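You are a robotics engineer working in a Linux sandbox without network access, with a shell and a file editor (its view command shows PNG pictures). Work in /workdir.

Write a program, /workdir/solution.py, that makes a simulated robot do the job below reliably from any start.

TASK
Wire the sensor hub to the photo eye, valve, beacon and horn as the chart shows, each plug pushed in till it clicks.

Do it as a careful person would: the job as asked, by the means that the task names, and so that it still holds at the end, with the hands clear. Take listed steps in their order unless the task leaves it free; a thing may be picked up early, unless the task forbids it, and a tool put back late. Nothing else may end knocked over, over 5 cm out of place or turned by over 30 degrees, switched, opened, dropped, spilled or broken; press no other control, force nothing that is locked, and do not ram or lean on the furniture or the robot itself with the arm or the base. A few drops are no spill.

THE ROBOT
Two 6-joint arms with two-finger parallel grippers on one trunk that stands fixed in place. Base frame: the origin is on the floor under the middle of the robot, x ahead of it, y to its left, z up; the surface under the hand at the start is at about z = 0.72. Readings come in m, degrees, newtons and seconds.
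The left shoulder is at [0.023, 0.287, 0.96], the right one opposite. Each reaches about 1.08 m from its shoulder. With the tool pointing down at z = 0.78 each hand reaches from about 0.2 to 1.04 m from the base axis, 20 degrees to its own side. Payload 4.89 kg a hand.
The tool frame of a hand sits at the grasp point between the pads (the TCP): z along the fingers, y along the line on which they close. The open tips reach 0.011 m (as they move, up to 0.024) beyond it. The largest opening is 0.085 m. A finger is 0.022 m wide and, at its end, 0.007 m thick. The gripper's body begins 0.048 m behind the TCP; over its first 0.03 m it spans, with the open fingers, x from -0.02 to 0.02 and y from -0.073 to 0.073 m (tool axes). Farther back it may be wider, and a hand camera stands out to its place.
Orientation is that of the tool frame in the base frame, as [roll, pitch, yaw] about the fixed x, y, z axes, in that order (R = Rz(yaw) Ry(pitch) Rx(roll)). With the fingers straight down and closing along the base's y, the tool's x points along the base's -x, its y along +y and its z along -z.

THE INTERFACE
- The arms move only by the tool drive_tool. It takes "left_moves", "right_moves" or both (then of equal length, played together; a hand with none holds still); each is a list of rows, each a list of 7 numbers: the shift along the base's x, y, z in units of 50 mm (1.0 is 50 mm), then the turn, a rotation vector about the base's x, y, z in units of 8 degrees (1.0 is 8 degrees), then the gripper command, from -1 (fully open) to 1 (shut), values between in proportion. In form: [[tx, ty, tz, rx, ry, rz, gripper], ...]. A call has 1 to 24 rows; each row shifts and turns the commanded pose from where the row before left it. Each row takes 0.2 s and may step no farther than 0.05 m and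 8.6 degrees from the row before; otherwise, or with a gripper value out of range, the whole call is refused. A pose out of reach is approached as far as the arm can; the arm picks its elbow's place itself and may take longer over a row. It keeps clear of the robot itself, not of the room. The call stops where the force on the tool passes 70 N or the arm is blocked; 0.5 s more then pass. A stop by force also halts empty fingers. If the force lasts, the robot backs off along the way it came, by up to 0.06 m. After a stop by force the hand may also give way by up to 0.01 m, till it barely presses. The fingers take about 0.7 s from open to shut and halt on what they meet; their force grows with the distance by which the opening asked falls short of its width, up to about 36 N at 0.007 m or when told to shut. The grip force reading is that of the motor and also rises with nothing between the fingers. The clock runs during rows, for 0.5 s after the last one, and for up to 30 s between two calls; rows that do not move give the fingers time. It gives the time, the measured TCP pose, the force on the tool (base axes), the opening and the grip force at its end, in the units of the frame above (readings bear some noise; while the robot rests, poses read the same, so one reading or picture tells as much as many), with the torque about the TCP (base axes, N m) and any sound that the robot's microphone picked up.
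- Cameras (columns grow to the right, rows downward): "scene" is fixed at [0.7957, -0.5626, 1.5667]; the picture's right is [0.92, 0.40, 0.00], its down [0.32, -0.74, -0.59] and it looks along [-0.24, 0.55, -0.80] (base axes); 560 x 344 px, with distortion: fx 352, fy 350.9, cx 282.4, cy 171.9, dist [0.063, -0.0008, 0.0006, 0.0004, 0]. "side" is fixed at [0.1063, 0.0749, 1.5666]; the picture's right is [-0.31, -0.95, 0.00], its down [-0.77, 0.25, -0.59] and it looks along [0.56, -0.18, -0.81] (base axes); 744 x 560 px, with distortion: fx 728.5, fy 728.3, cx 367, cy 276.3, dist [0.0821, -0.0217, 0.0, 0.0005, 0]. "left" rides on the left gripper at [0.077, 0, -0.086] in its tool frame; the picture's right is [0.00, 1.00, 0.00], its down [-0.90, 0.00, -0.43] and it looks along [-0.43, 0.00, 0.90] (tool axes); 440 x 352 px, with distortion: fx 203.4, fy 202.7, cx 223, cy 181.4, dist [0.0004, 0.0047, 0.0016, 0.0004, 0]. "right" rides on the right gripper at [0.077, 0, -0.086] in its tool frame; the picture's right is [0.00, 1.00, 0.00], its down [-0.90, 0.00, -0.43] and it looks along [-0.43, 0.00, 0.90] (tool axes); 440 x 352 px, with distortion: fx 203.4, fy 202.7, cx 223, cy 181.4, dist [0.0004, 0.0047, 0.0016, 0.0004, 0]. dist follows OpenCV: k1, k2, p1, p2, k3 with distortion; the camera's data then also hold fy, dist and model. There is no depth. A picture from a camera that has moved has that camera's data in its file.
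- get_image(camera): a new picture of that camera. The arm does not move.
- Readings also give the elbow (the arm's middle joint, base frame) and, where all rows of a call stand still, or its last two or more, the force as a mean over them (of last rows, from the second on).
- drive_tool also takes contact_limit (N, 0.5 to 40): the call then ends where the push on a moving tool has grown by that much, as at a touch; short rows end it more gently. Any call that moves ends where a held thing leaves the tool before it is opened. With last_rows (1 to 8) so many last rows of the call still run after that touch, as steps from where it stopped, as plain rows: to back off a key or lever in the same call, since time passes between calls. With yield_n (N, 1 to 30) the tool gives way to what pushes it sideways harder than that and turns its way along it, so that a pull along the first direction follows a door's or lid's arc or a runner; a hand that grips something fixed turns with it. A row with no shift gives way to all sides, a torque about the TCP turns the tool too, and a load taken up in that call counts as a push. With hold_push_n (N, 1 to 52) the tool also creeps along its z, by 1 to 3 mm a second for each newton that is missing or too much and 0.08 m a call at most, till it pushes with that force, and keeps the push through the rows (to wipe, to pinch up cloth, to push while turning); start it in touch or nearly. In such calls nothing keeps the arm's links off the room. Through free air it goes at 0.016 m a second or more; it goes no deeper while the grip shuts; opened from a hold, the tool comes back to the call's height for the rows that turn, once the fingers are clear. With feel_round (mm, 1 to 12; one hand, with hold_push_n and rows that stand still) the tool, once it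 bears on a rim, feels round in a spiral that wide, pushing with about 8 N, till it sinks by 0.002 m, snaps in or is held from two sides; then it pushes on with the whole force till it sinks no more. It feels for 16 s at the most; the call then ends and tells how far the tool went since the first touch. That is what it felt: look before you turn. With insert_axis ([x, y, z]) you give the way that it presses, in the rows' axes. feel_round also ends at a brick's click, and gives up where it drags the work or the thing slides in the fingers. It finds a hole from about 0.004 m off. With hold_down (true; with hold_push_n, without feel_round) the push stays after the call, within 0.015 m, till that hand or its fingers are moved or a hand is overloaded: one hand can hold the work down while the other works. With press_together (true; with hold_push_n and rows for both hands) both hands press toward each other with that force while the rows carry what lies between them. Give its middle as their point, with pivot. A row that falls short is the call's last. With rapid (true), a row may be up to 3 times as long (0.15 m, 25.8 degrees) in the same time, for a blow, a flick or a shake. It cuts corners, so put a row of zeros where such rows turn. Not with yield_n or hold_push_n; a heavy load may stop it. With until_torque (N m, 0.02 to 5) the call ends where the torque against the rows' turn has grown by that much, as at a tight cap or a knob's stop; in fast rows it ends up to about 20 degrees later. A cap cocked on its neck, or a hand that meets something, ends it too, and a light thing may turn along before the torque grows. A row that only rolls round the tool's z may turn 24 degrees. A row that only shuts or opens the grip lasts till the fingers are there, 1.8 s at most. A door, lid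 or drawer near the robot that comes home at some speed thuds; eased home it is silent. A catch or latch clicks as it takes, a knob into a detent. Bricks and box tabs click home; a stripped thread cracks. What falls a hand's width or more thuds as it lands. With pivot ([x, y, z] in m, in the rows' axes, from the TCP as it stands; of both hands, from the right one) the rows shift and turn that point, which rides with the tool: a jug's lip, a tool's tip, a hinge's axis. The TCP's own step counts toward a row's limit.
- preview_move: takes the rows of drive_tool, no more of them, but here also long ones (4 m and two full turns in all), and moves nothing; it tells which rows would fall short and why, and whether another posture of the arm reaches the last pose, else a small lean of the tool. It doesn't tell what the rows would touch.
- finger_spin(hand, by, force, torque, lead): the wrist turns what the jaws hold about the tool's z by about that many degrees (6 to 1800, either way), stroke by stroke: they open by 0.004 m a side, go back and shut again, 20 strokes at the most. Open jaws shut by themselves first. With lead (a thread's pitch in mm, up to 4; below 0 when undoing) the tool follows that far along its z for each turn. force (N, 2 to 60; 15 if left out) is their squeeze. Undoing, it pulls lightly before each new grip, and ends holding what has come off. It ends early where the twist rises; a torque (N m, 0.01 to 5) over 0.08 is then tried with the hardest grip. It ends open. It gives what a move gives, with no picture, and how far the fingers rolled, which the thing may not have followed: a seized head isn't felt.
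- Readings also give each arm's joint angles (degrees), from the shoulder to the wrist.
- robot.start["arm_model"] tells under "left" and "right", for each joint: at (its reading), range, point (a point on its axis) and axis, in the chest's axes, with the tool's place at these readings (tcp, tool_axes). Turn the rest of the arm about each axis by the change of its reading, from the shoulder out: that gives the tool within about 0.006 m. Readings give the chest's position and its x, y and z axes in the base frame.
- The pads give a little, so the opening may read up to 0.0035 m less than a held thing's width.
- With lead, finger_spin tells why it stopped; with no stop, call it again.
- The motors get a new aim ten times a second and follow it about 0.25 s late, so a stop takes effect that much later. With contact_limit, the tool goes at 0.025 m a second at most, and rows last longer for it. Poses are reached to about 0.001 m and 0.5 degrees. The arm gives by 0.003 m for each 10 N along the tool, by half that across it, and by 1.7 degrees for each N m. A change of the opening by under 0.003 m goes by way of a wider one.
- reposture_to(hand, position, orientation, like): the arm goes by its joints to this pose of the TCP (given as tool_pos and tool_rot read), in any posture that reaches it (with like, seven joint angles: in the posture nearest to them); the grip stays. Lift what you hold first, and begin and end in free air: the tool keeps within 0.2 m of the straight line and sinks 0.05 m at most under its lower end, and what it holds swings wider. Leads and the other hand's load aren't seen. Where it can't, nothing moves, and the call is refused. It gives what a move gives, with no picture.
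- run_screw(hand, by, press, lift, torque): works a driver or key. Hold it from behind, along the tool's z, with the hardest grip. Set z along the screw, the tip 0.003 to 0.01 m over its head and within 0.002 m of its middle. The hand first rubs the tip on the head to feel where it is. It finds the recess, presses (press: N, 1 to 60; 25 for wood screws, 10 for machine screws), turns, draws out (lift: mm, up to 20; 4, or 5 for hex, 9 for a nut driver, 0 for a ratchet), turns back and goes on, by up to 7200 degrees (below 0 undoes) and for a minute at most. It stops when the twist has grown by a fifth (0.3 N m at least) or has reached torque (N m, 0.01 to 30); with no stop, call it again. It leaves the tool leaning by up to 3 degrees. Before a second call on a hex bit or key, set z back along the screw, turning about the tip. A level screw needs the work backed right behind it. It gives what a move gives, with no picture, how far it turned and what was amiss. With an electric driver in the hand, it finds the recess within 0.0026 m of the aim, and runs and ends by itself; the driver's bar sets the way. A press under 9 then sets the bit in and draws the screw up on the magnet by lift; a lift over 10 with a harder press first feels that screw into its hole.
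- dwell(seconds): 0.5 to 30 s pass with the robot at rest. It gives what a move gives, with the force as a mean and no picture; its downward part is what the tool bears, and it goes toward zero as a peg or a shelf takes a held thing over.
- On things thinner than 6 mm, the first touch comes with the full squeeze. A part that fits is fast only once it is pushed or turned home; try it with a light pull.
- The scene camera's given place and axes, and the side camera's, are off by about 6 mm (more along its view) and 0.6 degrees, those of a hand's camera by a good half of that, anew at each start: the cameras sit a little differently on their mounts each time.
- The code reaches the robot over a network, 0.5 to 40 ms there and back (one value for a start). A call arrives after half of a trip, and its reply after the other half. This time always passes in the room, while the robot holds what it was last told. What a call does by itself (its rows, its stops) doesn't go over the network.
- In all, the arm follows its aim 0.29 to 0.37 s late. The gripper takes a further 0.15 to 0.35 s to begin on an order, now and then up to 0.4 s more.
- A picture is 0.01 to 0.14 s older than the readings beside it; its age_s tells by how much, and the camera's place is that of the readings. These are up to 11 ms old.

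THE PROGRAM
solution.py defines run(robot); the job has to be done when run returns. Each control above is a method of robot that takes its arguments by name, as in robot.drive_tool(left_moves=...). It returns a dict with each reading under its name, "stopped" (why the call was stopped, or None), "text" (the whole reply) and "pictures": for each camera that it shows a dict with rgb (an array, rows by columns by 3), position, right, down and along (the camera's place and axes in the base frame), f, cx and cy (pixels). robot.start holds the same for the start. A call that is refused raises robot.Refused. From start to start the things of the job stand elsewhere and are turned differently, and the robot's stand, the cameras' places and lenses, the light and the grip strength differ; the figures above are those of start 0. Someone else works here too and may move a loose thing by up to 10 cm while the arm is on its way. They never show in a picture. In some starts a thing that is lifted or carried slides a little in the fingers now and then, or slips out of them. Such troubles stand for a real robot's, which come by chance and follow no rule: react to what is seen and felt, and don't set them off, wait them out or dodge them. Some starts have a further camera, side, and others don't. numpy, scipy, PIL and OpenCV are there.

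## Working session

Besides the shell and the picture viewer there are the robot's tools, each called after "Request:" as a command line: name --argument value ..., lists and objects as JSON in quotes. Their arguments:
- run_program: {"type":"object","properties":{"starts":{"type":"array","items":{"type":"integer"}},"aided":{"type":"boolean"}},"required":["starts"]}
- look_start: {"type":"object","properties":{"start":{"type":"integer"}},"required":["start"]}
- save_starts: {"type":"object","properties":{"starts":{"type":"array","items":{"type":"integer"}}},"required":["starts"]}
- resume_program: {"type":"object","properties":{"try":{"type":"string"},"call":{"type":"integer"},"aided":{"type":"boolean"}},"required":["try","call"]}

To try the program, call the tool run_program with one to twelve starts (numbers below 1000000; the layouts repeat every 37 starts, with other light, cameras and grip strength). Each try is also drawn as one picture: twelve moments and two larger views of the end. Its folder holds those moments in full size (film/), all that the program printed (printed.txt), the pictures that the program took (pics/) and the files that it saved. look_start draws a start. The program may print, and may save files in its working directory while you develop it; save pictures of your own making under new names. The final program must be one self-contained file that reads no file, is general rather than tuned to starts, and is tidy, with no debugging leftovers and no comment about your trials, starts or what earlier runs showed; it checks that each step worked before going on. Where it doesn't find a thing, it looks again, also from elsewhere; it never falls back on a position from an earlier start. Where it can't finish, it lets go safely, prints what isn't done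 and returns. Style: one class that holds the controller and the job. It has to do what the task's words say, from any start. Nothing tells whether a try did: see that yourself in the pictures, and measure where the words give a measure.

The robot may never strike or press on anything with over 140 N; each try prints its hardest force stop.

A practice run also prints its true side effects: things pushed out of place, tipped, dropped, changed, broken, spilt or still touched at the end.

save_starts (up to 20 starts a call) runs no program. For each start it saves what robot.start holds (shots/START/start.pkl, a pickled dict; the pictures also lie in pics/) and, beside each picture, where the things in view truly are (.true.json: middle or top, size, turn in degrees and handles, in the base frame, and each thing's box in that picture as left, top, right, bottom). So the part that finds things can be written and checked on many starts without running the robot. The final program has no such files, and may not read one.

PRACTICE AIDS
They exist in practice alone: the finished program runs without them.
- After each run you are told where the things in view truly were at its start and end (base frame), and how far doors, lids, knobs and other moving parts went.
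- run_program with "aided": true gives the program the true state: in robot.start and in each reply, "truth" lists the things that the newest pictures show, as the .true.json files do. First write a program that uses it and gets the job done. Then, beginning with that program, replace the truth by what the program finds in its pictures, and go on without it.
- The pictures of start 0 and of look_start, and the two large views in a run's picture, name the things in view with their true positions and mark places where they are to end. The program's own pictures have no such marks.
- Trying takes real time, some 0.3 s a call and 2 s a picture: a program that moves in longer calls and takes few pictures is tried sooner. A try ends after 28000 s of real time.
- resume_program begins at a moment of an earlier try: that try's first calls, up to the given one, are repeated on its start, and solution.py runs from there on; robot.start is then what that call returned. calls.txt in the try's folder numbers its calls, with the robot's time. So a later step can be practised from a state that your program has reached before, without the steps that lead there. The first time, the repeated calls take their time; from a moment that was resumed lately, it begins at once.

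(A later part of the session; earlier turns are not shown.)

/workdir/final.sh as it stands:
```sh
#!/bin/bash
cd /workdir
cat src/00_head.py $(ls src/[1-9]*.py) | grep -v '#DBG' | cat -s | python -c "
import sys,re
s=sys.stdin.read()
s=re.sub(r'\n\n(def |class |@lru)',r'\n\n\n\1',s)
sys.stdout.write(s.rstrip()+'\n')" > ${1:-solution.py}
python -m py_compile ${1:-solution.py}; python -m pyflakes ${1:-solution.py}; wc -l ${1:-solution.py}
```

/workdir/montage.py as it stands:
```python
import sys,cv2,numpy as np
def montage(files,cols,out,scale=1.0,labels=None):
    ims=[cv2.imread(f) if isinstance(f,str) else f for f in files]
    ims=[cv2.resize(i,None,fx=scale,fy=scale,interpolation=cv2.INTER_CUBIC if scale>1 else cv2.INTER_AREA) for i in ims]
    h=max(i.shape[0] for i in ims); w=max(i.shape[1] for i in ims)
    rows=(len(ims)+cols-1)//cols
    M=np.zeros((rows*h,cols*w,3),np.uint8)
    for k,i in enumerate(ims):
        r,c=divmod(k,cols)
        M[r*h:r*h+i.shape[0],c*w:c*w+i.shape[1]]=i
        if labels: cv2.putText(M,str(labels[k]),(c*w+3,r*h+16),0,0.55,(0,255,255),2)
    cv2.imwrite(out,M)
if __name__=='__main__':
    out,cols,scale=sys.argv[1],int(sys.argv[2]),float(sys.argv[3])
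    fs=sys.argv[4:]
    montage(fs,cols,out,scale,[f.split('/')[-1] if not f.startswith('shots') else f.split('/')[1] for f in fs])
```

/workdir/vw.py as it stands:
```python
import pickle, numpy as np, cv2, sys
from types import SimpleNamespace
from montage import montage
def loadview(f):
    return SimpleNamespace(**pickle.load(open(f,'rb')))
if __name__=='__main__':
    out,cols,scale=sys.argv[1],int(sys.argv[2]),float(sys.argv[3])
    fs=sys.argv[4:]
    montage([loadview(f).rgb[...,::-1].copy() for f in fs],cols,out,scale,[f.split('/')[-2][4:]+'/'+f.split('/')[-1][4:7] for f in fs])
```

Request:
run_program --starts '[1480,1484,1488,1492,1494,1499,1500,1502,1504,1511,1515,1510]'

```text
start 1480: the program ran to its end; ended at 499 s after 230 calls; force stops 0; side effects: none; picture: runs/021_start1480/film.png
truly, at the start (base frame, m): lead with red plugs middle [0.688, -0.087, 0.724]; red plug middle [0.503, 0.033, 0.727], turned -133.0 degrees; red plug middle [0.877, -0.202, 0.727], turned -130.0 degrees; lead with green plugs middle [0.662, -0.129, 0.725]; green plug middle [0.812, -0.263, 0.727], turned -149.0 degrees; green plug middle [0.49, -0.167, 0.727], turned -49.0 degrees; lead with white plugs middle [0.637, 0.034, 0.724]; white plug middle [0.483, 0.194, 0.727], turned 53.0 degrees; white plug middle [0.753, -0.157, 0.728], turned 13.0 degrees; lead with blue plugs middle [0.567, -0.125, 0.723]; blue plug middle [0.702, -0.304, 0.727], turned 55.0 degrees; blue plug middle [0.429, 0.053, 0.727], turned 25.0 degrees; clamp plate middle [0.877, -0.452, 0.726], turned -45.0 degrees; wiring chart middle [0.819, 0.184, 0.853], turned -44.0 degrees
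truly, at the end (base frame, m): lead with red plugs middle [0.663, -0.069, 0.741]; red plug middle [0.661, 0.043, 0.75], turned 136.0 degrees; red plug middle [0.818, -0.114, 0.75], turned -46.0 degrees; lead with green plugs middle [0.538, 0.015, 0.739]; green plug middle [0.691, 0.013, 0.75], turned -44.0 degrees; green plug middle [0.529, 0.175, 0.75], turned 135.0 degrees; lead with white plugs middle [0.724, -0.127, 0.741]; white plug middle [0.72, -0.016, 0.75], turned -47.0 degrees; white plug middle [0.882, -0.178, 0.75], turned -45.0 degrees; lead with blue plugs middle [0.595, -0.045, 0.742]; blue plug middle [0.75, -0.046, 0.75], turned -45.0 degrees; blue plug middle [0.592, 0.112, 0.75], turned -59.0 degrees
All eight plugs clicked home.
setbacks {'beacon': 0.25} clock 498.6 views 65

start 1484: the program ran to its end; ended at 720 s after 324 calls; force stops 0; side effects: none; picture: runs/021_start1484/film.png
truly, at the start (base frame, m): lead with red plugs middle [0.762, 0.017, 0.727]; red plug middle [0.591, 0.163, 0.727], turned 53.0 degrees; red plug middle [0.926, -0.137, 0.727], turned 45.0 degrees; lead with green plugs middle [0.669, -0.176, 0.723]; green plug middle [0.828, -0.334, 0.727], turned 56.0 degrees; green plug middle [0.509, -0.018, 0.727], turned -124.0 degrees; lead with white plugs middle [0.668, 0.049, 0.723]; white plug middle [0.509, 0.208, 0.727], turned 41.0 degrees; white plug middle [0.837, -0.098, 0.727], turned -125.0 degrees; lead with blue plugs middle [0.703, -0.073, 0.723]; blue plug middle [0.882, -0.209, 0.727], turned 54.0 degrees; blue plug middle [0.523, 0.062, 0.727], turned 52.0 degrees; clamp plate middle [0.912, -0.417, 0.726], turned -45.0 degrees; wiring chart middle [0.909, 0.252, 0.853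], turned -36.0 degrees
truly, at the end (base frame, m): lead with red plugs middle [0.7, -0.078, 0.737]; red plug middle [0.696, 0.078, 0.75], turned -45.0 degrees; red plug middle [0.854, -0.079, 0.75], turned 135.0 degrees; lead with green plugs middle [0.572, 0.051, 0.735]; green plug middle [0.726, 0.049, 0.75], turned -46.0 degrees; green plug middle [0.564, 0.211, 0.75], turned -88.0 degrees; lead with white plugs middle [0.759, -0.136, 0.738]; white plug middle [0.756, 0.019, 0.75], turned -62.0 degrees; white plug middle [0.918, -0.143, 0.75], turned -45.0 degrees; lead with blue plugs middle [0.631, -0.009, 0.734]; blue plug middle [0.785, -0.011, 0.75], turned -47.0 degrees; blue plug middle [0.628, 0.147, 0.75], turned 145.0 degrees
All eight plugs clicked home.
setbacks {'port 1': 0.25, 'beacon': 1.25, 'horn': 2.5} clock 720.4 views 86

start 1488: the program ran to its end; ended at 1080 s after 530 calls; force stops 0; side effects: none; picture: runs/021_start1488/film.png
truly, at the start (base frame, m): lead with red plugs middle [0.775, -0.118, 0.723]; red plug middle [0.576, -0.016, 0.727], turned -120.0 degrees; red plug middle [0.971, -0.225, 0.727], turned -120.0 degrees; lead with green plugs middle [0.783, -0.16, 0.725]; green plug middle [0.882, -0.362, 0.727], turned -156.0 degrees; green plug middle [0.675, 0.037, 0.727], turned -154.0 degrees; lead with white plugs middle [0.698, -0.012, 0.724]; white plug middle [0.523, 0.123, 0.727], turned 30.0 degrees; white plug middle [0.84, -0.177, 0.728], turned -32.0 degrees; lead with blue plugs middle [0.578, -0.057, 0.723]; blue plug middle [0.74, -0.213, 0.727], turned 47.0 degrees; blue plug middle [0.414, 0.098, 0.727], turned 46.0 degrees; clamp plate middle [0.877, -0.452, 0.726], turned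 -45.0 degrees; wiring chart middle [0.912, 0.127, 0.853], turned -24.0 degrees
truly, at the end (base frame, m): lead with red plugs middle [0.674, -0.117, 0.736]; red plug middle [0.661, 0.042, 0.75], turned -177.0 degrees; red plug middle [0.817, -0.116, 0.75], turned -31.0 degrees; lead with green plugs middle [0.537, 0.015, 0.734]; green plug middle [0.691, 0.013, 0.75], turned -44.0 degrees; green plug middle [0.529, 0.175, 0.749], turned 156.0 degrees; lead with white plugs middle [0.719, -0.126, 0.74]; white plug middle [0.719, -0.016, 0.75], turned 132.0 degrees; white plug middle [0.882, -0.178, 0.75], turned -45.0 degrees; lead with blue plugs middle [0.595, -0.042, 0.734]; blue plug middle [0.75, -0.046, 0.749], turned 148.0 degrees; blue plug middle [0.592, 0.112, 0.75], turned -50.0 degrees
All eight plugs clicked home.
setbacks {'eye': 2.25, 'port 2': 11.25, 'beacon': 0.25, 'horn': 0.25} clock 1079.9 views 135

start 1492: the program ran to its end; ended at 475 s after 229 calls; force stops 0; side effects: none; picture: runs/021_start1492/film.png
truly, at the start (base frame, m): lead with red plugs middle [0.717, -0.053, 0.723]; red plug middle [0.569, 0.116, 0.727], turned -121.0 degrees; red plug middle [0.865, -0.222, 0.727], turned -144.0 degrees; lead with green plugs middle [0.596, -0.059, 0.723]; green plug middle [0.768, -0.203, 0.727], turned 61.0 degrees; green plug middle [0.423, 0.085, 0.727], turned -120.0 degrees; lead with white plugs middle [0.717, 0.065, 0.723]; white plug middle [0.527, 0.186, 0.727], turned 34.0 degrees; white plug middle [0.907, -0.054, 0.727], turned -127.0 degrees; lead with blue plugs middle [0.66, 0.149, 0.726]; blue plug middle [0.692, -0.062, 0.727], turned 172.0 degrees; blue plug middle [0.527, 0.318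, 0.727], turned -128.0 degrees; wiring chart middle [0.902, 0.26, 0.853], turned -54.0 degrees; clamp plate middle [0.912, -0.346, 0.726], turned -45.0 degrees
truly, at the end (base frame, m): lead with red plugs middle [0.696, -0.005, 0.736]; red plug middle [0.696, 0.149, 0.75], turned -55.0 degrees; red plug middle [0.854, -0.009, 0.749], turned -53.0 degrees; lead with green plugs middle [0.571, 0.121, 0.738]; green plug middle [0.726, 0.119, 0.75], turned -43.0 degrees; green plug middle [0.564, 0.281, 0.75], turned -67.0 degrees; lead with white plugs middle [0.758, -0.062, 0.736]; white plug middle [0.756, 0.09, 0.75], turned 131.0 degrees; white plug middle [0.918, -0.072, 0.75], turned -44.0 degrees; lead with blue plugs middle [0.628, 0.063, 0.736]; blue plug middle [0.785, 0.06, 0.751], turned -46.0 degrees; blue plug middle [0.628, 0.218, 0.75], turned 135.0 degrees; wiring chart middle [0.902, 0.26, 0.853], turned -54.0 degrees
All eight plugs clicked home.
setbacks {'port 3': 1, 'horn': 0.25} clock 474.6 views 66

start 1494: the program ran to its end; ended at 679 s after 304 calls; force stops 0; side effects: none; picture: runs/021_start1494/film.png
truly, at the start (base frame, m): lead with red plugs middle [0.823, 0.005, 0.725]; red plug middle [0.715, 0.203, 0.727], turned 29.0 degrees; red plug middle [0.937, -0.188, 0.727], turned 30.0 degrees; lead with green plugs middle [0.684, -0.041, 0.723]; green plug middle [0.842, -0.201, 0.727], turned 55.0 degrees; green plug middle [0.526, 0.119, 0.727], turned -124.0 degrees; lead with white plugs middle [0.721, 0.132, 0.723]; white plug middle [0.547, 0.273, 0.727], turned 26.0 degrees; white plug middle [0.896, -0.01, 0.727], turned -162.0 degrees; lead with blue plugs middle [0.716, 0.111, 0.725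]; blue plug middle [0.817, -0.088, 0.727], turned -150.0 degrees; blue plug middle [0.605, 0.306, 0.727], turned -143.0 degrees
truly, at the end (base frame, m): lead with red plugs middle [0.784, -0.016, 0.74]; red plug middle [0.767, 0.149, 0.75], turned 134.0 degrees; red plug middle [0.925, -0.009, 0.75], turned -44.0 degrees; lead with green plugs middle [0.642, 0.122, 0.736]; green plug middle [0.796, 0.119, 0.751], turned 74.0 degrees; green plug middle [0.635, 0.281, 0.75], turned 142.0 degrees; lead with white plugs middle [0.823, -0.043, 0.738]; white plug middle [0.826, 0.09, 0.75], turned 135.0 degrees; white plug middle [0.988, -0.072, 0.75], turned -47.0 degrees; lead with blue plugs middle [0.703, 0.061, 0.735]; blue plug middle [0.856, 0.06, 0.75], turned 156.0 degrees; blue plug middle [0.698, 0.217, 0.75], turned 130.0 degrees; wiring chart middle [1.052, 0.243, 0.853], turned -52.0 degrees
All eight plugs clicked home.
setbacks {'valve': 0.25, 'horn': 2.0} clock 678.9 views 82

start 1499: the program ran to its end; ended at 612 s after 271 calls; force stops 0; side effects: none; picture: runs/021_start1499/film.png
truly, at the start (base frame, m): lead with red plugs middle [0.748, -0.056, 0.724]; red plug middle [0.639, 0.133, 0.727], turned 178.0 degrees; red plug middle [0.899, -0.22, 0.727], turned -140.0 degrees; lead with green plugs middle [0.649, -0.173, 0.724]; green plug middle [0.79, -0.348, 0.727], turned -141.0 degrees; green plug middle [0.503, -0.002, 0.728], turned -134.0 degrees; lead with white plugs middle [0.627, 0.028, 0.725]; white plug middle [0.557, 0.189, 0.727], turned -132.0 degrees; white plug middle [0.497, -0.039, 0.728], turned 89.0 degrees; lead with blue plugs middle [0.642, 0.011, 0.729]; blue plug middle [0.846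, -0.07, 0.727], turned 75.0 degrees; blue plug middle [0.494, 0.166, 0.727], turned 27.0 degrees; wiring chart middle [0.904, 0.248, 0.853], turned -40.0 degrees
truly, at the end (base frame, m): lead with red plugs middle [0.696, -0.072, 0.734]; red plug middle [0.696, 0.078, 0.75], turned 135.0 degrees; red plug middle [0.854, -0.079, 0.75], turned 155.0 degrees; lead with green plugs middle [0.571, 0.051, 0.738]; green plug middle [0.726, 0.049, 0.75], turned -46.0 degrees; green plug middle [0.564, 0.211, 0.75], turned 137.0 degrees; lead with white plugs middle [0.766, -0.099, 0.748]; white plug middle [0.918, -0.143, 0.75], turned -46.0 degrees; white plug middle [0.756, 0.019, 0.75], turned -39.0 degrees; lead with blue plugs middle [0.625, 0.001, 0.736]; blue plug middle [0.785, -0.011, 0.75], turned 136.0 degrees; blue plug middle [0.628, 0.147, 0.75], turned -43.0 degrees
All eight plugs clicked home.
setbacks {'port 1': 1.25, 'port 4': 0.25, 'horn': 0.25} clock 611.9 views 74

start 1500: the program ran to its end; ended at 583 s after 265 calls; force stops 0; side effects: none; picture: runs/021_start1500/film.png
truly, at the start (base frame, m): lead with red plugs middle [0.692, -0.402, 0.723]; red plug middle [0.685, -0.177, 0.727], turned -15.0 degrees; red plug middle [0.698, -0.627, 0.727], turned 178.0 degrees; lead with green plugs middle [0.64, -0.485, 0.723]; green plug middle [0.589, -0.703, 0.727], turned 20.0 degrees; green plug middle [0.7, -0.268, 0.727], turned 148.0 degrees; lead with white plugs middle [0.613, -0.374, 0.724]; white plug middle [0.598, -0.151, 0.727], turned 3.0 degrees; white plug middle [0.659, -0.594, 0.728], turned 10.0 degrees; lead with blue plugs middle [0.521, -0.472, 0.723]; blue plug middle [0.478, -0.692,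 0.727], turned -10.0 degrees; blue plug middle [0.563, -0.251, 0.727], turned -12.0 degrees; clamp plate middle [0.5, -0.84, 0.726], turned -90.0 degrees
truly, at the end (base frame, m): lead with red plugs middle [0.59, -0.447, 0.737]; red plug middle [0.698, -0.337, 0.75], turned 90.0 degrees; red plug middle [0.698, -0.56, 0.75], turned -90.0 degrees; lead with green plugs middle [0.59, -0.267, 0.734]; green plug middle [0.698, -0.379, 0.75], turned -91.0 degrees; green plug middle [0.698, -0.15, 0.75], turned -97.0 degrees; lead with white plugs middle [0.591, -0.532, 0.735]; white plug middle [0.698, -0.421, 0.75], turned 83.0 degrees; white plug middle [0.698, -0.65, 0.75], turned 90.0 degrees; lead with blue plugs middle [0.59, -0.355, 0.735]; blue plug middle [0.698, -0.463, 0.75], turned -89.0 degrees; blue plug middle [0.698, -0.24, 0.75], turned -97.0 degrees
All eight plugs clicked home.
setbacks {'eye': 1.25, 'port 3': 0.25, 'beacon': 0.25} clock 583.1 views 74

start 1502: the program ran to its end; ended at 674 s after 316 calls; force stops 0; side effects: none; picture: runs/021_start1502/film.png
truly, at the start (base frame, m): lead with red plugs middle [0.774, -0.029, 0.724]; red plug middle [0.656, 0.16, 0.728], turned -167.0 degrees; red plug middle [0.911, -0.207, 0.727], turned -142.0 degrees; lead with green plugs middle [0.629, -0.083, 0.723]; green plug middle [0.787, -0.243, 0.727], turned 55.0 degrees; green plug middle [0.471, 0.077, 0.727], turned -124.0 degrees; lead with white plugs middle [0.794, 0.047, 0.723]; white plug middle [0.638, 0.209, 0.727], turned -5.0 degrees; white plug middle [0.948, -0.117, 0.727], turned -144.0 degrees; lead with blue plugs middle [0.711, 0.071, 0.723]; blue plug middle [0.877, -0.08, 0.727], turned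 94.0 degrees; blue plug middle [0.536, 0.212, 0.727], turned 35.0 degrees; wiring chart middle [1.039, 0.194, 0.853], turned -57.0 degrees
truly, at the end (base frame, m): lead with red plugs middle [0.733, -0.038, 0.736]; red plug middle [0.732, 0.114, 0.75], turned -45.0 degrees; red plug middle [0.889, -0.044, 0.75], turned 134.0 degrees; lead with green plugs middle [0.607, 0.086, 0.736]; green plug middle [0.761, 0.084, 0.75], turned -42.0 degrees; green plug middle [0.599, 0.246, 0.75], turned 139.0 degrees; lead with white plugs middle [0.795, -0.085, 0.734]; white plug middle [0.791, 0.054, 0.75], turned -47.0 degrees; white plug middle [0.952, -0.107, 0.75], turned 134.0 degrees; lead with blue plugs middle [0.668, 0.025, 0.736]; blue plug middle [0.821, 0.024, 0.75], turned 149.0 degrees; blue plug middle [0.663, 0.182, 0.75], turned -50.0 degrees
All eight plugs clicked home.
setbacks {'port 1': 0.5, 'port 3': 1.25, 'beacon': 0.25, 'horn': 0.25} clock 673.7 views 87

start 1504: the program ran to its end; ended at 716 s after 333 calls; force stops 0; side effects: none; picture: runs/021_start1504/film.png
truly, at the start (base frame, m): lead with red plugs middle [0.73, -0.057, 0.726]; red plug middle [0.602, 0.129, 0.727], turned -144.0 degrees; red plug middle [0.852, -0.245, 0.727], turned -144.0 degrees; lead with green plugs middle [0.648, -0.169, 0.723]; green plug middle [0.784, -0.348, 0.727], turned 48.0 degrees; green plug middle [0.511, 0.009, 0.727], turned -132.0 degrees; lead with white plugs middle [0.764, -0.033, 0.725]; white plug middle [0.623, 0.13, 0.729], turned 43.0 degrees; white plug middle [0.946, -0.164, 0.727], turned 57.0 degrees; lead with blue plugs middle [0.669, 0.024, 0.726]; blue plug middle [0.836, -0.124, 0.727],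 turned -134.0 degrees; blue plug middle [0.479, 0.141, 0.727], turned -117.0 degrees; wiring chart middle [0.97, 0.194, 0.853], turned -38.0 degrees; clamp plate middle [0.912, -0.417, 0.726], turned -45.0 degrees
truly, at the end (base frame, m): lead with red plugs middle [0.7, -0.079, 0.736]; red plug middle [0.696, 0.078, 0.749], turned -43.0 degrees; red plug middle [0.854, -0.079, 0.75], turned 134.0 degrees; lead with green plugs middle [0.571, 0.052, 0.735]; green plug middle [0.726, 0.049, 0.75], turned 119.0 degrees; green plug middle [0.564, 0.211, 0.75], turned -46.0 degrees; lead with white plugs middle [0.757, -0.134, 0.737]; white plug middle [0.756, 0.019, 0.75], turned -48.0 degrees; white plug middle [0.917, -0.143, 0.75], turned -65.0 degrees; lead with blue plugs middle [0.637, -0.013, 0.736]; blue plug middle [0.785, -0.011, 0.75], turned 145.0 degrees; blue plug middle [0.628, 0.147, 0.75], turned -47.0 degrees
All eight plugs clicked home.
setbacks {'port 3': 3.5, 'horn': 0.5} clock 715.8 views 89

start 1511: the program ran to its end; ended at 539 s after 250 calls; force stops 0; side effects: none; picture: runs/021_start1511/film.png
truly, at the start (base frame, m): lead with red plugs middle [0.745, 0.092, 0.725]; red plug middle [0.635, 0.287, 0.727], turned 37.0 degrees; red plug middle [0.866, -0.098, 0.727], turned 37.0 degrees; lead with green plugs middle [0.666, -0.04, 0.723]; green plug middle [0.819, -0.205, 0.727], turned 53.0 degrees; green plug middle [0.512, 0.124, 0.727], turned -126.0 degrees; lead with white plugs middle [0.695, 0.163, 0.723]; white plug middle [0.52, 0.302, 0.727], turned -101.0 degrees; white plug middle [0.867, 0.018, 0.727], turned -138.0 degrees; lead with blue plugs middle [0.723, 0.175, 0.725]; blue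 plug middle [0.842, -0.013, 0.727], turned 22.0 degrees; blue plug middle [0.574, 0.341, 0.727], turned 42.0 degrees; wiring chart middle [0.815, 0.396, 0.853], turned -40.0 degrees
truly, at the end (base frame, m): lead with red plugs middle [0.72, 0.055, 0.735]; red plug middle [0.696, 0.22, 0.75], turned 142.0 degrees; red plug middle [0.854, 0.062, 0.75], turned 139.0 degrees; lead with green plugs middle [0.571, 0.193, 0.734]; green plug middle [0.726, 0.19, 0.75], turned 139.0 degrees; green plug middle [0.564, 0.352, 0.75], turned -46.0 degrees; lead with white plugs middle [0.757, 0.02, 0.737]; white plug middle [0.755, 0.161, 0.75], turned -47.0 degrees; white plug middle [0.917, -0.001, 0.749], turned 137.0 degrees; lead with blue plugs middle [0.648, 0.124, 0.734]; blue plug middle [0.786, 0.131, 0.75], turned 138.0 degrees; blue plug middle [0.628, 0.288, 0.75], turned 158.0 degrees; wiring chart middle [0.815, 0.396, 0.853], turned -40.0 degrees
All eight plugs clicked home.
setbacks {'valve': 0.5, 'horn': 0.25} clock 538.9 views 70

start 1515: the program ran to its end; ended at 576 s after 276 calls; force stops 0; side effects: none; picture: runs/021_start1515/film.png
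truly, at the start (base frame, m): lead with red plugs middle [0.692, 0.069, 0.724]; red plug middle [0.542, 0.237, 0.727], turned 42.0 degrees; red plug middle [0.843, -0.097, 0.727], turned 44.0 degrees; lead with green plugs middle [0.647, -0.137, 0.723]; green plug middle [0.841, -0.25, 0.727], turned 77.0 degrees; green plug middle [0.453, -0.024, 0.727], turned -100.0 degrees; lead with white plugs middle [0.639, 0.033, 0.723]; white plug middle [0.472, 0.183, 0.727], turned -115.0 degrees; white plug middle [0.806, -0.118, 0.727], turned -134.0 degrees; lead with blue plugs middle [0.65, -0.053, 0.726]; blue plug middle [0.858, -0.07, 0.729], turned 64.0 degrees; blue plug middle [0.478, 0.075, 0.727], turned 34.0 degrees; wiring chart middle [0.833, 0.324, 0.853], turned -61.0 degrees; clamp plate middle [0.877, -0.382, 0.726], turned -45.0 degrees
truly, at the end (base frame, m): lead with red plugs middle [0.66, -0.038, 0.734]; red plug middle [0.661, 0.114, 0.75], turned 112.0 degrees; red plug middle [0.819, -0.044, 0.75], turned -23.0 degrees; lead with green plugs middle [0.536, 0.086, 0.735]; green plug middle [0.691, 0.084, 0.75], turned -44.0 degrees; green plug middle [0.529, 0.246, 0.75], turned -128.0 degrees; lead with white plugs middle [0.724, -0.101, 0.735]; white plug middle [0.72, 0.054, 0.75], turned 138.0 degrees; white plug middle [0.882, -0.107, 0.75], turned -148.0 degrees; lead with blue plugs middle [0.597, 0.025, 0.735]; blue plug middle [0.75, 0.025, 0.75], turned -51.0 degrees; blue plug middle [0.592, 0.182, 0.75], turned -50.0 degrees
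All eight plugs clicked home.
setbacks {'port 1': 0.25, 'port 3': 1, 'port 4': 0.25, 'beacon': 0.25} clock 575.9 views 79

start 1510: the program ran to its end; ended at 532 s after 250 calls; force stops 0; side effects: none; picture: runs/021_start1510/film.png
truly, at the start (base frame, m): lead with red plugs middle [0.789, 0.09, 0.723]; red plug middle [0.626, 0.245, 0.727], turned -117.0 degrees; red plug middle [0.951, -0.066, 0.727], turned -138.0 degrees; lead with green plugs middle [0.621, 0.01, 0.723]; green plug middle [0.758, -0.167, 0.727], turned 48.0 degrees; green plug middle [0.482, 0.187, 0.727], turned -131.0 degrees; lead with white plugs middle [0.754, 0.061, 0.723]; white plug middle [0.591, 0.215, 0.727], turned 36.0 degrees; white plug middle [0.914, -0.097, 0.727], turned -142.0 degrees; lead with blue plugs middle [0.687, 0.106, 0.725]; blue plug middle [0.806, -0.085, 0.727], turned -147.0 degrees; blue plug middle [0.558, 0.289, 0.727], turned -140.0 degrees; wiring chart middle [0.987, 0.269, 0.853], turned -36.0 degrees
truly, at the end (base frame, m): lead with red plugs middle [0.773, 0.008, 0.738]; red plug middle [0.767, 0.149, 0.75], turned 139.0 degrees; red plug middle [0.925, -0.009, 0.75], turned 135.0 degrees; lead with green plugs middle [0.643, 0.121, 0.735]; green plug middle [0.797, 0.119, 0.75], turned -117.0 degrees; green plug middle [0.635, 0.281, 0.75], turned 141.0 degrees; lead with white plugs middle [0.83, -0.067, 0.738]; white plug middle [0.826, 0.09, 0.75], turned -43.0 degrees; white plug middle [0.988, -0.072, 0.75], turned -42.0 degrees; lead with blue plugs middle [0.705, 0.059, 0.732]; blue plug middle [0.856, 0.06, 0.75], turned 97.0 degrees; blue plug middle [0.698, 0.217, 0.75], turned 141.0 degrees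; wiring chart middle [0.987, 0.269, 0.853], turned -36.0 degrees
All eight plugs clicked home.
setbacks {'beacon': 0.25, 'horn': 1.25} clock 532.2 views 70
```

```bash
cd /workdir; python an.py 021 | cut -c1-420; grep -h "^chart" runs/021_*/log.txt | awk '{print $2,$(NF-1),$NF}' | tr '\n' '|'
```

```text
== 021_start1480 9 tasks
 v15 red port 1 (-163, -136): h182; ok; lost; haul_in [ -91. -430.1 0. ] 255 eye; draw lever158->(-200,-230,h203)
 v24 red beacon (275, -21): h27; draw lever54->(260,-160,h-19)
== 021_start1484 15 tasks
 v15 white horn (295, 1): h38; draw lever43->(260,-100,h9); hold width 0.0138 [258.4 -32.2 40.1]; SETBACK
 v19 white horn (296, 2): h38; draw lever138->(260,-100,h4); STOP<2 (right hand): the held thing left the tool; the comma>; shift stopped [ 134.4 -128.6 146. ] stopped in row 2 (right ; SETBACK
 v23 red beacon (247, -6): h1; draw lever40->(220,-100,h-29); shift stopped [206.5 -7. 25. ] stopped in row 2 (right hand); SETBACK
 v27 red port 1 (-194, -28): h189; draw lever84->(-170,-100,h209)
 v37 red beacon (290, -9): h19; draw lever99->(250,-100,h-6)
 v41 white horn (242, -48): h69; draw lever-24->(260,-150,h1)
 v69 white horn (262, -152): h37; draw lever-24->(240,-120,h27)
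== 021_start1488 25 tasks
 v9 green eye aside (-45, -13): h163; draw lever137->(10,-120,h203)
 v19 red beacon (308, -6): h27; draw lever107->(230,-140,h-32)
 v23 white horn (210, -72): h2; draw lever27->(190,-100,h-10)
 v39 green eye (-10, -82): h166; depth1.0; nudge [ -3.4 -13.6 0. ]; SETBACK
 v49 green eye (-12, -89): h170; draw lever43->(0,-190,h201); shift stopped [ 37.3 -161.1 70. ] stopped in row 5 (right ha; SETBACK
 v71 green port 2 (137, -113): h3; depth1.2; SETBACK
 v77 green port 2 (77, -96): h35; depth-3.9; nudge [ 15.1 -23.6 -0. ]; SETBACK
 v81 green port 2 (91, -119): h17; HOOKED [ 32.9 -94.9 114.2] [ 2.7 0. -2.2]; SETBACK
 v87 green port 2 (58, -112): h28; depth-0.6; nudge [ 12.3 -25.1 -0. ]; SETBACK
 v91 green port 2 (63, -118): h22; draw lever-24->(70,-200,h-4); shift stopped [ 85.9 -172.4 67.8] stopped in row 4 (right ha; HOOKED [ 86.7 -171.6 111.1] [-0.1 2.7 -1.1]; SETBACK
 v95 green port 2 (73, -103): h32; z8.1 p-8; depth-0.1; nudge [ 14.8 -23.4 -0. ]; SETBACK
 v99 green port 2 (88, -124): h14; depth1.0; SETBACK
 v105 green port 2 (56, -112): h37; draw lever-24->(60,-210,h-6); hold width 0.0197 [ 77.9 -98. 36.5]; SETBACK
 v109 green port 2 (60, -119): h27; draw lever27->(40,-200,h-4); hold width 0.0179 [ 36.9 -129.4 31.4]; SETBACK
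 v113 green port 2 (61, -118): h31; draw lever98->(30,-200,h-18); shift stopped [ -40.1 -179.3 31.9] stopped in row 3 (right h; SETBACK
 v117 green port 2 (39, -111): h46; depth-6.0; SETBACK
 v121 green port 2 (35, -108): h50; draw lever0->(30,-200,h0)
 v125 green port 2 (63, -255): h360; ok; seated port 1 [ 1.1 -3.4 -0.1] 95 0.87; seated beacon [-0.9 -3.3 -0.1] 90 0.88; seated horn [-1.  -4.1  0. ] 86 0.89; seated port 4 [-1.2 -4.3 -0.1] 86 0.82; pressed horn [-0.2 0.1 0.8] 0.0139; pressed port 4 [-0.2 -2.8 0.2] 0.0139; seated port 1 [ 1.1 -3.2 -0.1] 95 0.87; seated beacon [-1.1 -3.3 -0.1] 89 0.9
== 021_start1492 10 tasks
 v15 white horn (228, -14): h14; draw lever112->(220,-100,h-16)
 v25 white port 3 (-114, -103): h162; depth0.1; nudge [ 6.3 19. -0. ]; SETBACK
== 021_start1494 14 tasks
 v9 blue valve (-285, -21): h172; draw lever-24->(-260,-130,h203)
 v19 white horn (248, -7): h357; draw lever168->(220,-150,h-34)
 v23 white horn (312, -13): h14; draw lever137->(250,-110,h-24)
 v33 white horn (311, -47): h7; draw lever40->(260,-100,h-9)
 v37 white horn (310, -51): h26; draw lever27->(260,-100,h2)
 v47 white horn (310, -108): h358; nudge [ 0.3 14. -0. ]; SETBACK
== 021_start1499 12 tasks
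 v9 red port 1 aside (-138, -22): h152; draw lever27->(-130,-100,h184)
 v19 white horn (-235, -17): h170; loops -190; draw lever106->(40,-160,h-53)
 v29 blue port 4 (182, -44): h7; draw lever-24->(180,-120,h-9)
 v33 red port 1 (-131, -102): h188; depth-2.8; nudge [-2.9 19.8 -0. ]; SETBACK
== 021_start1500 12 tasks
 v9 green eye (-129, -16): h159; draw lever43->(-130,-100,h189); hold width 0.0138 [-94.8 -30.4 34.1]; SETBACK
 v13 red beacon (221, -18): h4; draw lever111->(170,-150,h-43)
 v17 green eye (-132, -22): h163; draw lever27->(-140,-100,h188)
 v39 white port 3 (-120, -124): h170; draw lever38->(-60,-220,h208)
== 021_start1502 14 tasks
 v9 white horn (251, -26): h354; draw lever146->(160,-160,h-56)
 v19 white port 3 (-118, -42): h155; draw lever27->(-90,-100,h175); hold width 0.0 [-90. -52.6 33.5]; SETBACK
 v23 white port 3 aside (-119, -44): h157; draw lever42->(-90,-100,h175)
 v27 red port 1 aside (-147, -55): h172; draw lever27->(-130,-140,h205)
 v37 blue port 4 (208, -56): h12; ok; lost
 v54 red port 1 (-126, -128): h192; draw lever27->(-90,-100,h183)
 v64 red beacon (314, -125): h356; draw lever27->(260,-170,h-18)
== 021_start1504 15 tasks
 v9 white horn (283, -12): h11; draw lever82->(260,-100,h-19)
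 v13 white horn (264, -123): h325; draw lever27->(220,-170,h-53)
 v23 white port 3 (-132, -37): h152; draw lever38->(-90,-110,h188)
 v33 white port 3 (-122, -92): h147; z10.6 p-4; width 0.0169; SETBACK
 v43 white port 3 (-121, -101): h149; z9.7 p-8; width 0.0164; SETBACK
 v53 white port 3 (-74, -70): h128; z11.1 p-6; depth-2.4; nudge [-22.1 -17. 0. ]; SETBACK
 v57 white port 3 (-76, -74): h130; draw lever-24->(0,-100,h140)
 v67 red beacon (290, -200): h348; SLID[-21.0, 1.0, 0.0141][-17.5, 1.0, 0.0141]; ok
 v79 green port 2 (91, -234): h349; ok; seated port 1 [ 1.  -4.7 -0.1] 91 0.83; pressed port 1 [ 0.5 -3.9 0.6] 0.0143
== 021_start1510 11 tasks
 v21 red beacon (254, -8): h7; draw lever129->(220,-130,h-27)
 v25 white horn (214, -101): h357; depth-0.6; nudge [ 1.5 28. -0. ]; SETBACK
 v35 white horn (282, -12): h29; draw lever46->(260,-130,h-19)
 v39 white horn (262, -91): h30; SLID[-21.0, 1.0, 0.0144][-23.5, 1.0, 0.0144]; ok
 v63 green port 2 (92, -240): h348; SLID[-21.0, 1.0, 0.0141][-23.5, 1.0, 0.0141]; ok
== 021_start1511 11 tasks
 v9 white horn aside (197, -38): h1; draw lever42->(150,-150,h-42)
 v19 blue valve (-254, -11): h172; draw lever138->(-210,-100,h196)
 v23 blue valve (-200, -5): h172; draw lever82->(-210,-100,h187)
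== 021_start1515 12 tasks
 v15 blue port 4 (194, -22): h36; draw lever63->(170,-120,h-3)
 v19 red beacon (208, -64): h357; draw lever48->(240,-120,h-21); lost
 v34 red port 1 (-199, -27): h156; slide_out [-131. -61.9 0. ] 78 125 125 0
 v50 white port 3 (-120, -114): h170; depth0.3; nudge [ 5.4 27.5 -0. ]; SETBACK
0.95 1.5 19.1|0.8 3.5 19.8|0.94 5.6 20.2|0.94 3.3 19.6|0.83 4.9 20.9|0.9 2.0 19.3|0.9 1.4 18.1|0.7 6.2 21.7|0.91 3.3 19.2|0.93 5.2 20.4|0.91 4.5 20.8|0.79 4.5 21.0|
```

```bash
cd /workdir && R=runs/021_start1488; python vw.py /tmp/a.png 4 1.05 $R/view0{41,51,73,79,83,89,93,97}.pkl $R/view1{01,07,11,15}.pkl; python an.py 021_start1488 -a | cut -c1-110 | head -16
```

```text
== 021_start1488 25 tasks
 v9 green eye aside (-45, -13): h163; draw lever137->(10,-120,h203)
 v13 red port 1 (-78, -118): h196; ok
 v19 red beacon (308, -6): h27; draw lever107->(230,-140,h-32)
 v23 white horn (210, -72): h2; draw lever27->(190,-100,h-10)
 v27 white horn (190, -100): h351; ok
 v33 white port 3 (-117, -68): h161; ok
 v39 green eye (-10, -82): h166; depth1.0; nudge [ -3.4 -13.6 0. ]; SETBACK
 v43 red beacon (310, -96): h4; ok
 v49 green eye (-12, -89): h170; draw lever43->(0,-190,h201); shift stopped [ 37.3 -161.1 70. ] stopped in row
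 v53 blue valve (-274, -149): h182; ok
 v59 blue port 4 (171, -145): h1; depth2.1; ok
 v65 green eye (-6, -162): h201; depth2.1; ok
 v71 green port 2 (137, -113): h3; depth1.2; SETBACK
 v77 green port 2 (77, -96): h35; depth-3.9; nudge [ 15.1 -23.6 -0. ]; SETBACK
 v81 green port 2 (91, -119): h17; HOOKED [ 32.9 -94.9 114.2] [ 2.7 0. -2.2]; SETBACK
```

View /tmp/a.png

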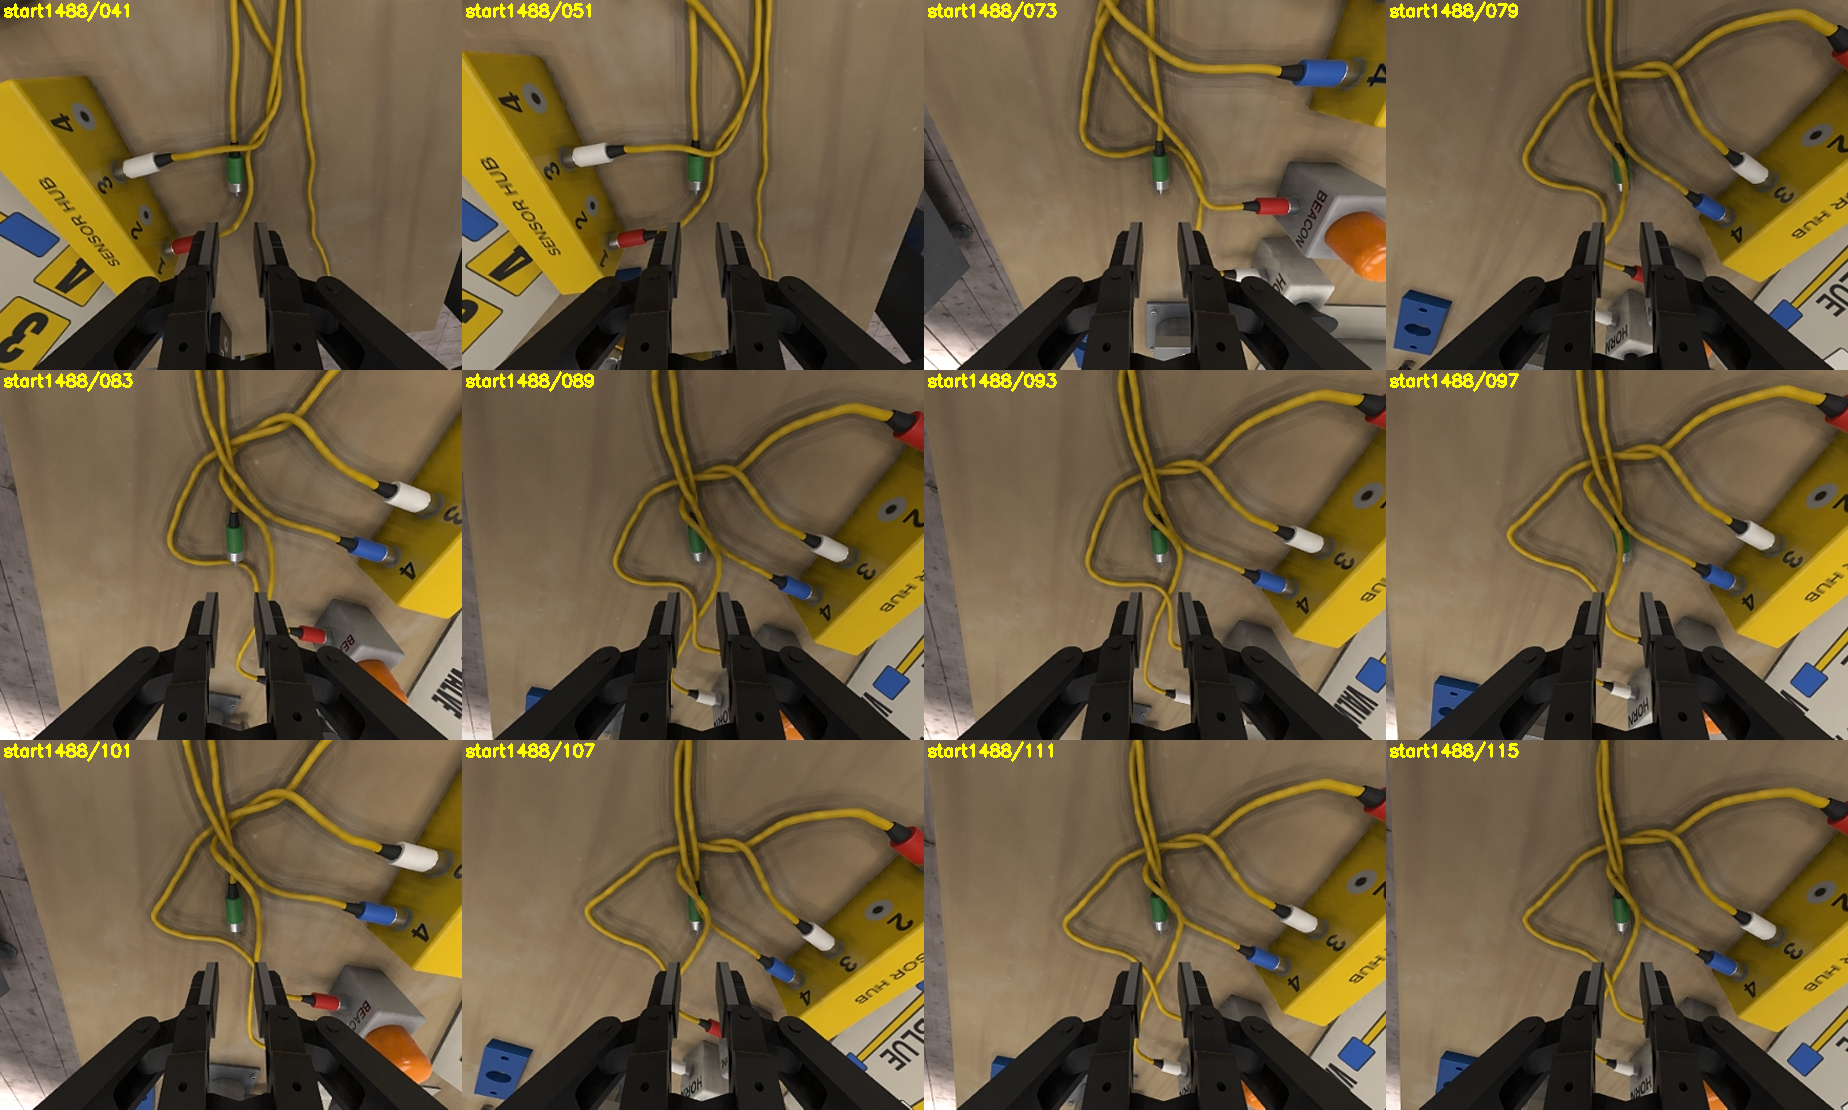

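```bash
cd /workdir && cat > lint.py <<'E'
import ast,sys,re,builtins
src=open(sys.argv[1]).read(); tree=ast.parse(src)
loads={n.id for n in ast.walk(tree) if isinstance(n,ast.Name) and isinstance(n.ctx,ast.Load)}
attrs={n.attr for n in ast.walk(tree) if isinstance(n,ast.Attribute) and isinstance(n.ctx,ast.Load)}
top=set()
for n in tree.body:
    if isinstance(n,(ast.Import,ast.ImportFrom)): top|={a.asname or a.name for a in n.names}
    elif isinstance(n,(ast.FunctionDef,ast.ClassDef)): top.add(n.name)
    elif isinstance(n,ast.Assign): top|={m.id for t in n.targets for m in ast.walk(t) if isinstance(m,ast.Name)}
print('unused top',top-loads-{'run'})
stored={n.id for n in ast.walk(tree) if isinstance(n,ast.Name) and isinstance(n.ctx,ast.Store)}|{a.arg for a in ast.walk(tree) if isinstance(a,ast.arg)}|{f.name for f in ast.walk(tree) if isinstance(f,(ast.FunctionDef,ast.ExceptHandler))}
print('undefined',loads-stored-top-set(dir(builtins)))
for f in ast.walk(tree):
    if isinstance(f,ast.FunctionDef):
        ld={n.id for n in ast.walk(f) if isinstance(n,ast.Name) and isinstance(n.ctx,ast.Load)}
        st={n.id for n in ast.walk(f) if isinstance(n,ast.Name) and isinstance(n.ctx,ast.Store)}|{a.arg for a in ast.walk(f) if isinstance(a,ast.arg)}
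        if st-ld-{'_'}: print(f.name,'unused',st-ld-{'_'})
        if f.name not in loads|attrs|{'run','__init__'}: print('uncalled',f.name)
        if not ast.get_docstring(f) and f.end_lineno-f.lineno>6: print('no doc',f.name)
kw={k.arg for c in ast.walk(tree) if isinstance(c,ast.Call) and getattr(c.func,'id','')=='SimpleNamespace' for k in c.keywords}|{n.attr for n in ast.walk(tree) if isinstance(n,ast.Attribute) and isinstance(n.ctx,ast.Store)}
print('unread fields',kw-attrs-{None})
for i,l in enumerate(src.splitlines(),1):
    if len(l)>110: print(i,len(l),l.strip())
E
./final.sh /tmp/clean.py 2>/dev/null; python lint.py /tmp/clean.py
```

```text
1500 /tmp/clean.py
unused top set()
undefined set()
no doc __init__
hole_scores unused {'self'}
chart_in unused {'self'}
plan_of unused {'self'}
may_lie unused {'self'}
plug_pixels unused {'self'}
covered unused {'self'}
trace unused {'self'}
room_among unused {'self'}
tip_height unused {'self'}
brink unused {'self'}
shift_plan unused {'plug'}
take_plug unused {'short'}
put_down unused {'hold'}
no doc work
no doc misfit
unread fields set()
601 114 colours.append(("red", "green", "blue")[np.argmax(swatch - paper)] if top - middle > 0.2 else "white")
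602 113 strip = lattice(foot + np.array([NAME_START, row]) @ face, 0.001 * face[0], 0.002 * face[1], 100, 12)
609 119 (sum(misfit[name] for misfit, name in zip(misfits, names)), names) for names in permutations(NAME_LENGTHS))
691 111 turned = np.c_[places, np.zeros(len(places))] @ turn("z", headings[:, None]).transpose(0, 2, 1)
807 115 if found.centre[2] < PLUG_RADIUS + (0.0032 if plug.colour == "white" else 0.0023) and abs(found.pitch) < 8:
847 112 seen.colour == other.colour and np.linalg.norm(seen.centre - other.centre) < 0.03 for seen in near)]
989 111 cost = (0.005 * index + 0.15 * ramp(on_plan(lead.room, stretch).min() - opening / 2, 0.009, -0.003)
1011 113 grips.append(SimpleNamespace(**{**vars(hold), "cost": cost + 0.08 * ramp(gap, 0.006, 0.002)},
1042 120 + 0.2 * self.brink(places, pointing) + 0.6 * ramp(abs(twist), 130, 150) + 10 * ramp(length, 0.08, 0.04))
1156 117 low = self.clearance(free, grip.axes, opening) > 0.012 and self.gap(self.pose()[0][None] * [1, 1, 0]) > 0.029
1185 114 beside = lattice(plug.centre - 0.011 * plug.axis - 0.015 * across, 0.03 * across, 0.011 * plug.axis, 2, 3)
1307 117 strokes = [(self.free_stroke(grip, grip.along + 180 + swing, length), swing) for swing in range(-80, 81, 10)]
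1309 112 - 0.3 * direction(grip.along + 180 + way[1])[1]))
1313 118 stopped = self.follow([(place, grip.axes), (place + stroke * direction(grip.along + 180 + swing), grip.axes)],
1338 115 retreat = self.retreat(plug.centre, plug.heading) if grip.on_plug else np.clip(0.6 * grip.lever, 0.05, 0.1)
1342 115 if min(self.clearance(start + part * (end - start), turn("z", part * plan.swing) @ grip.axes, grip.opening)
1357 117 or any(np.linalg.norm(plug.centre - end.centre) < 0.05 for some in loose.values() for plug in some)):
1370 127 end.colour, socket = next((colour, name) for colour in self.chart for name in self.chart[colour] if name not in placed)
```

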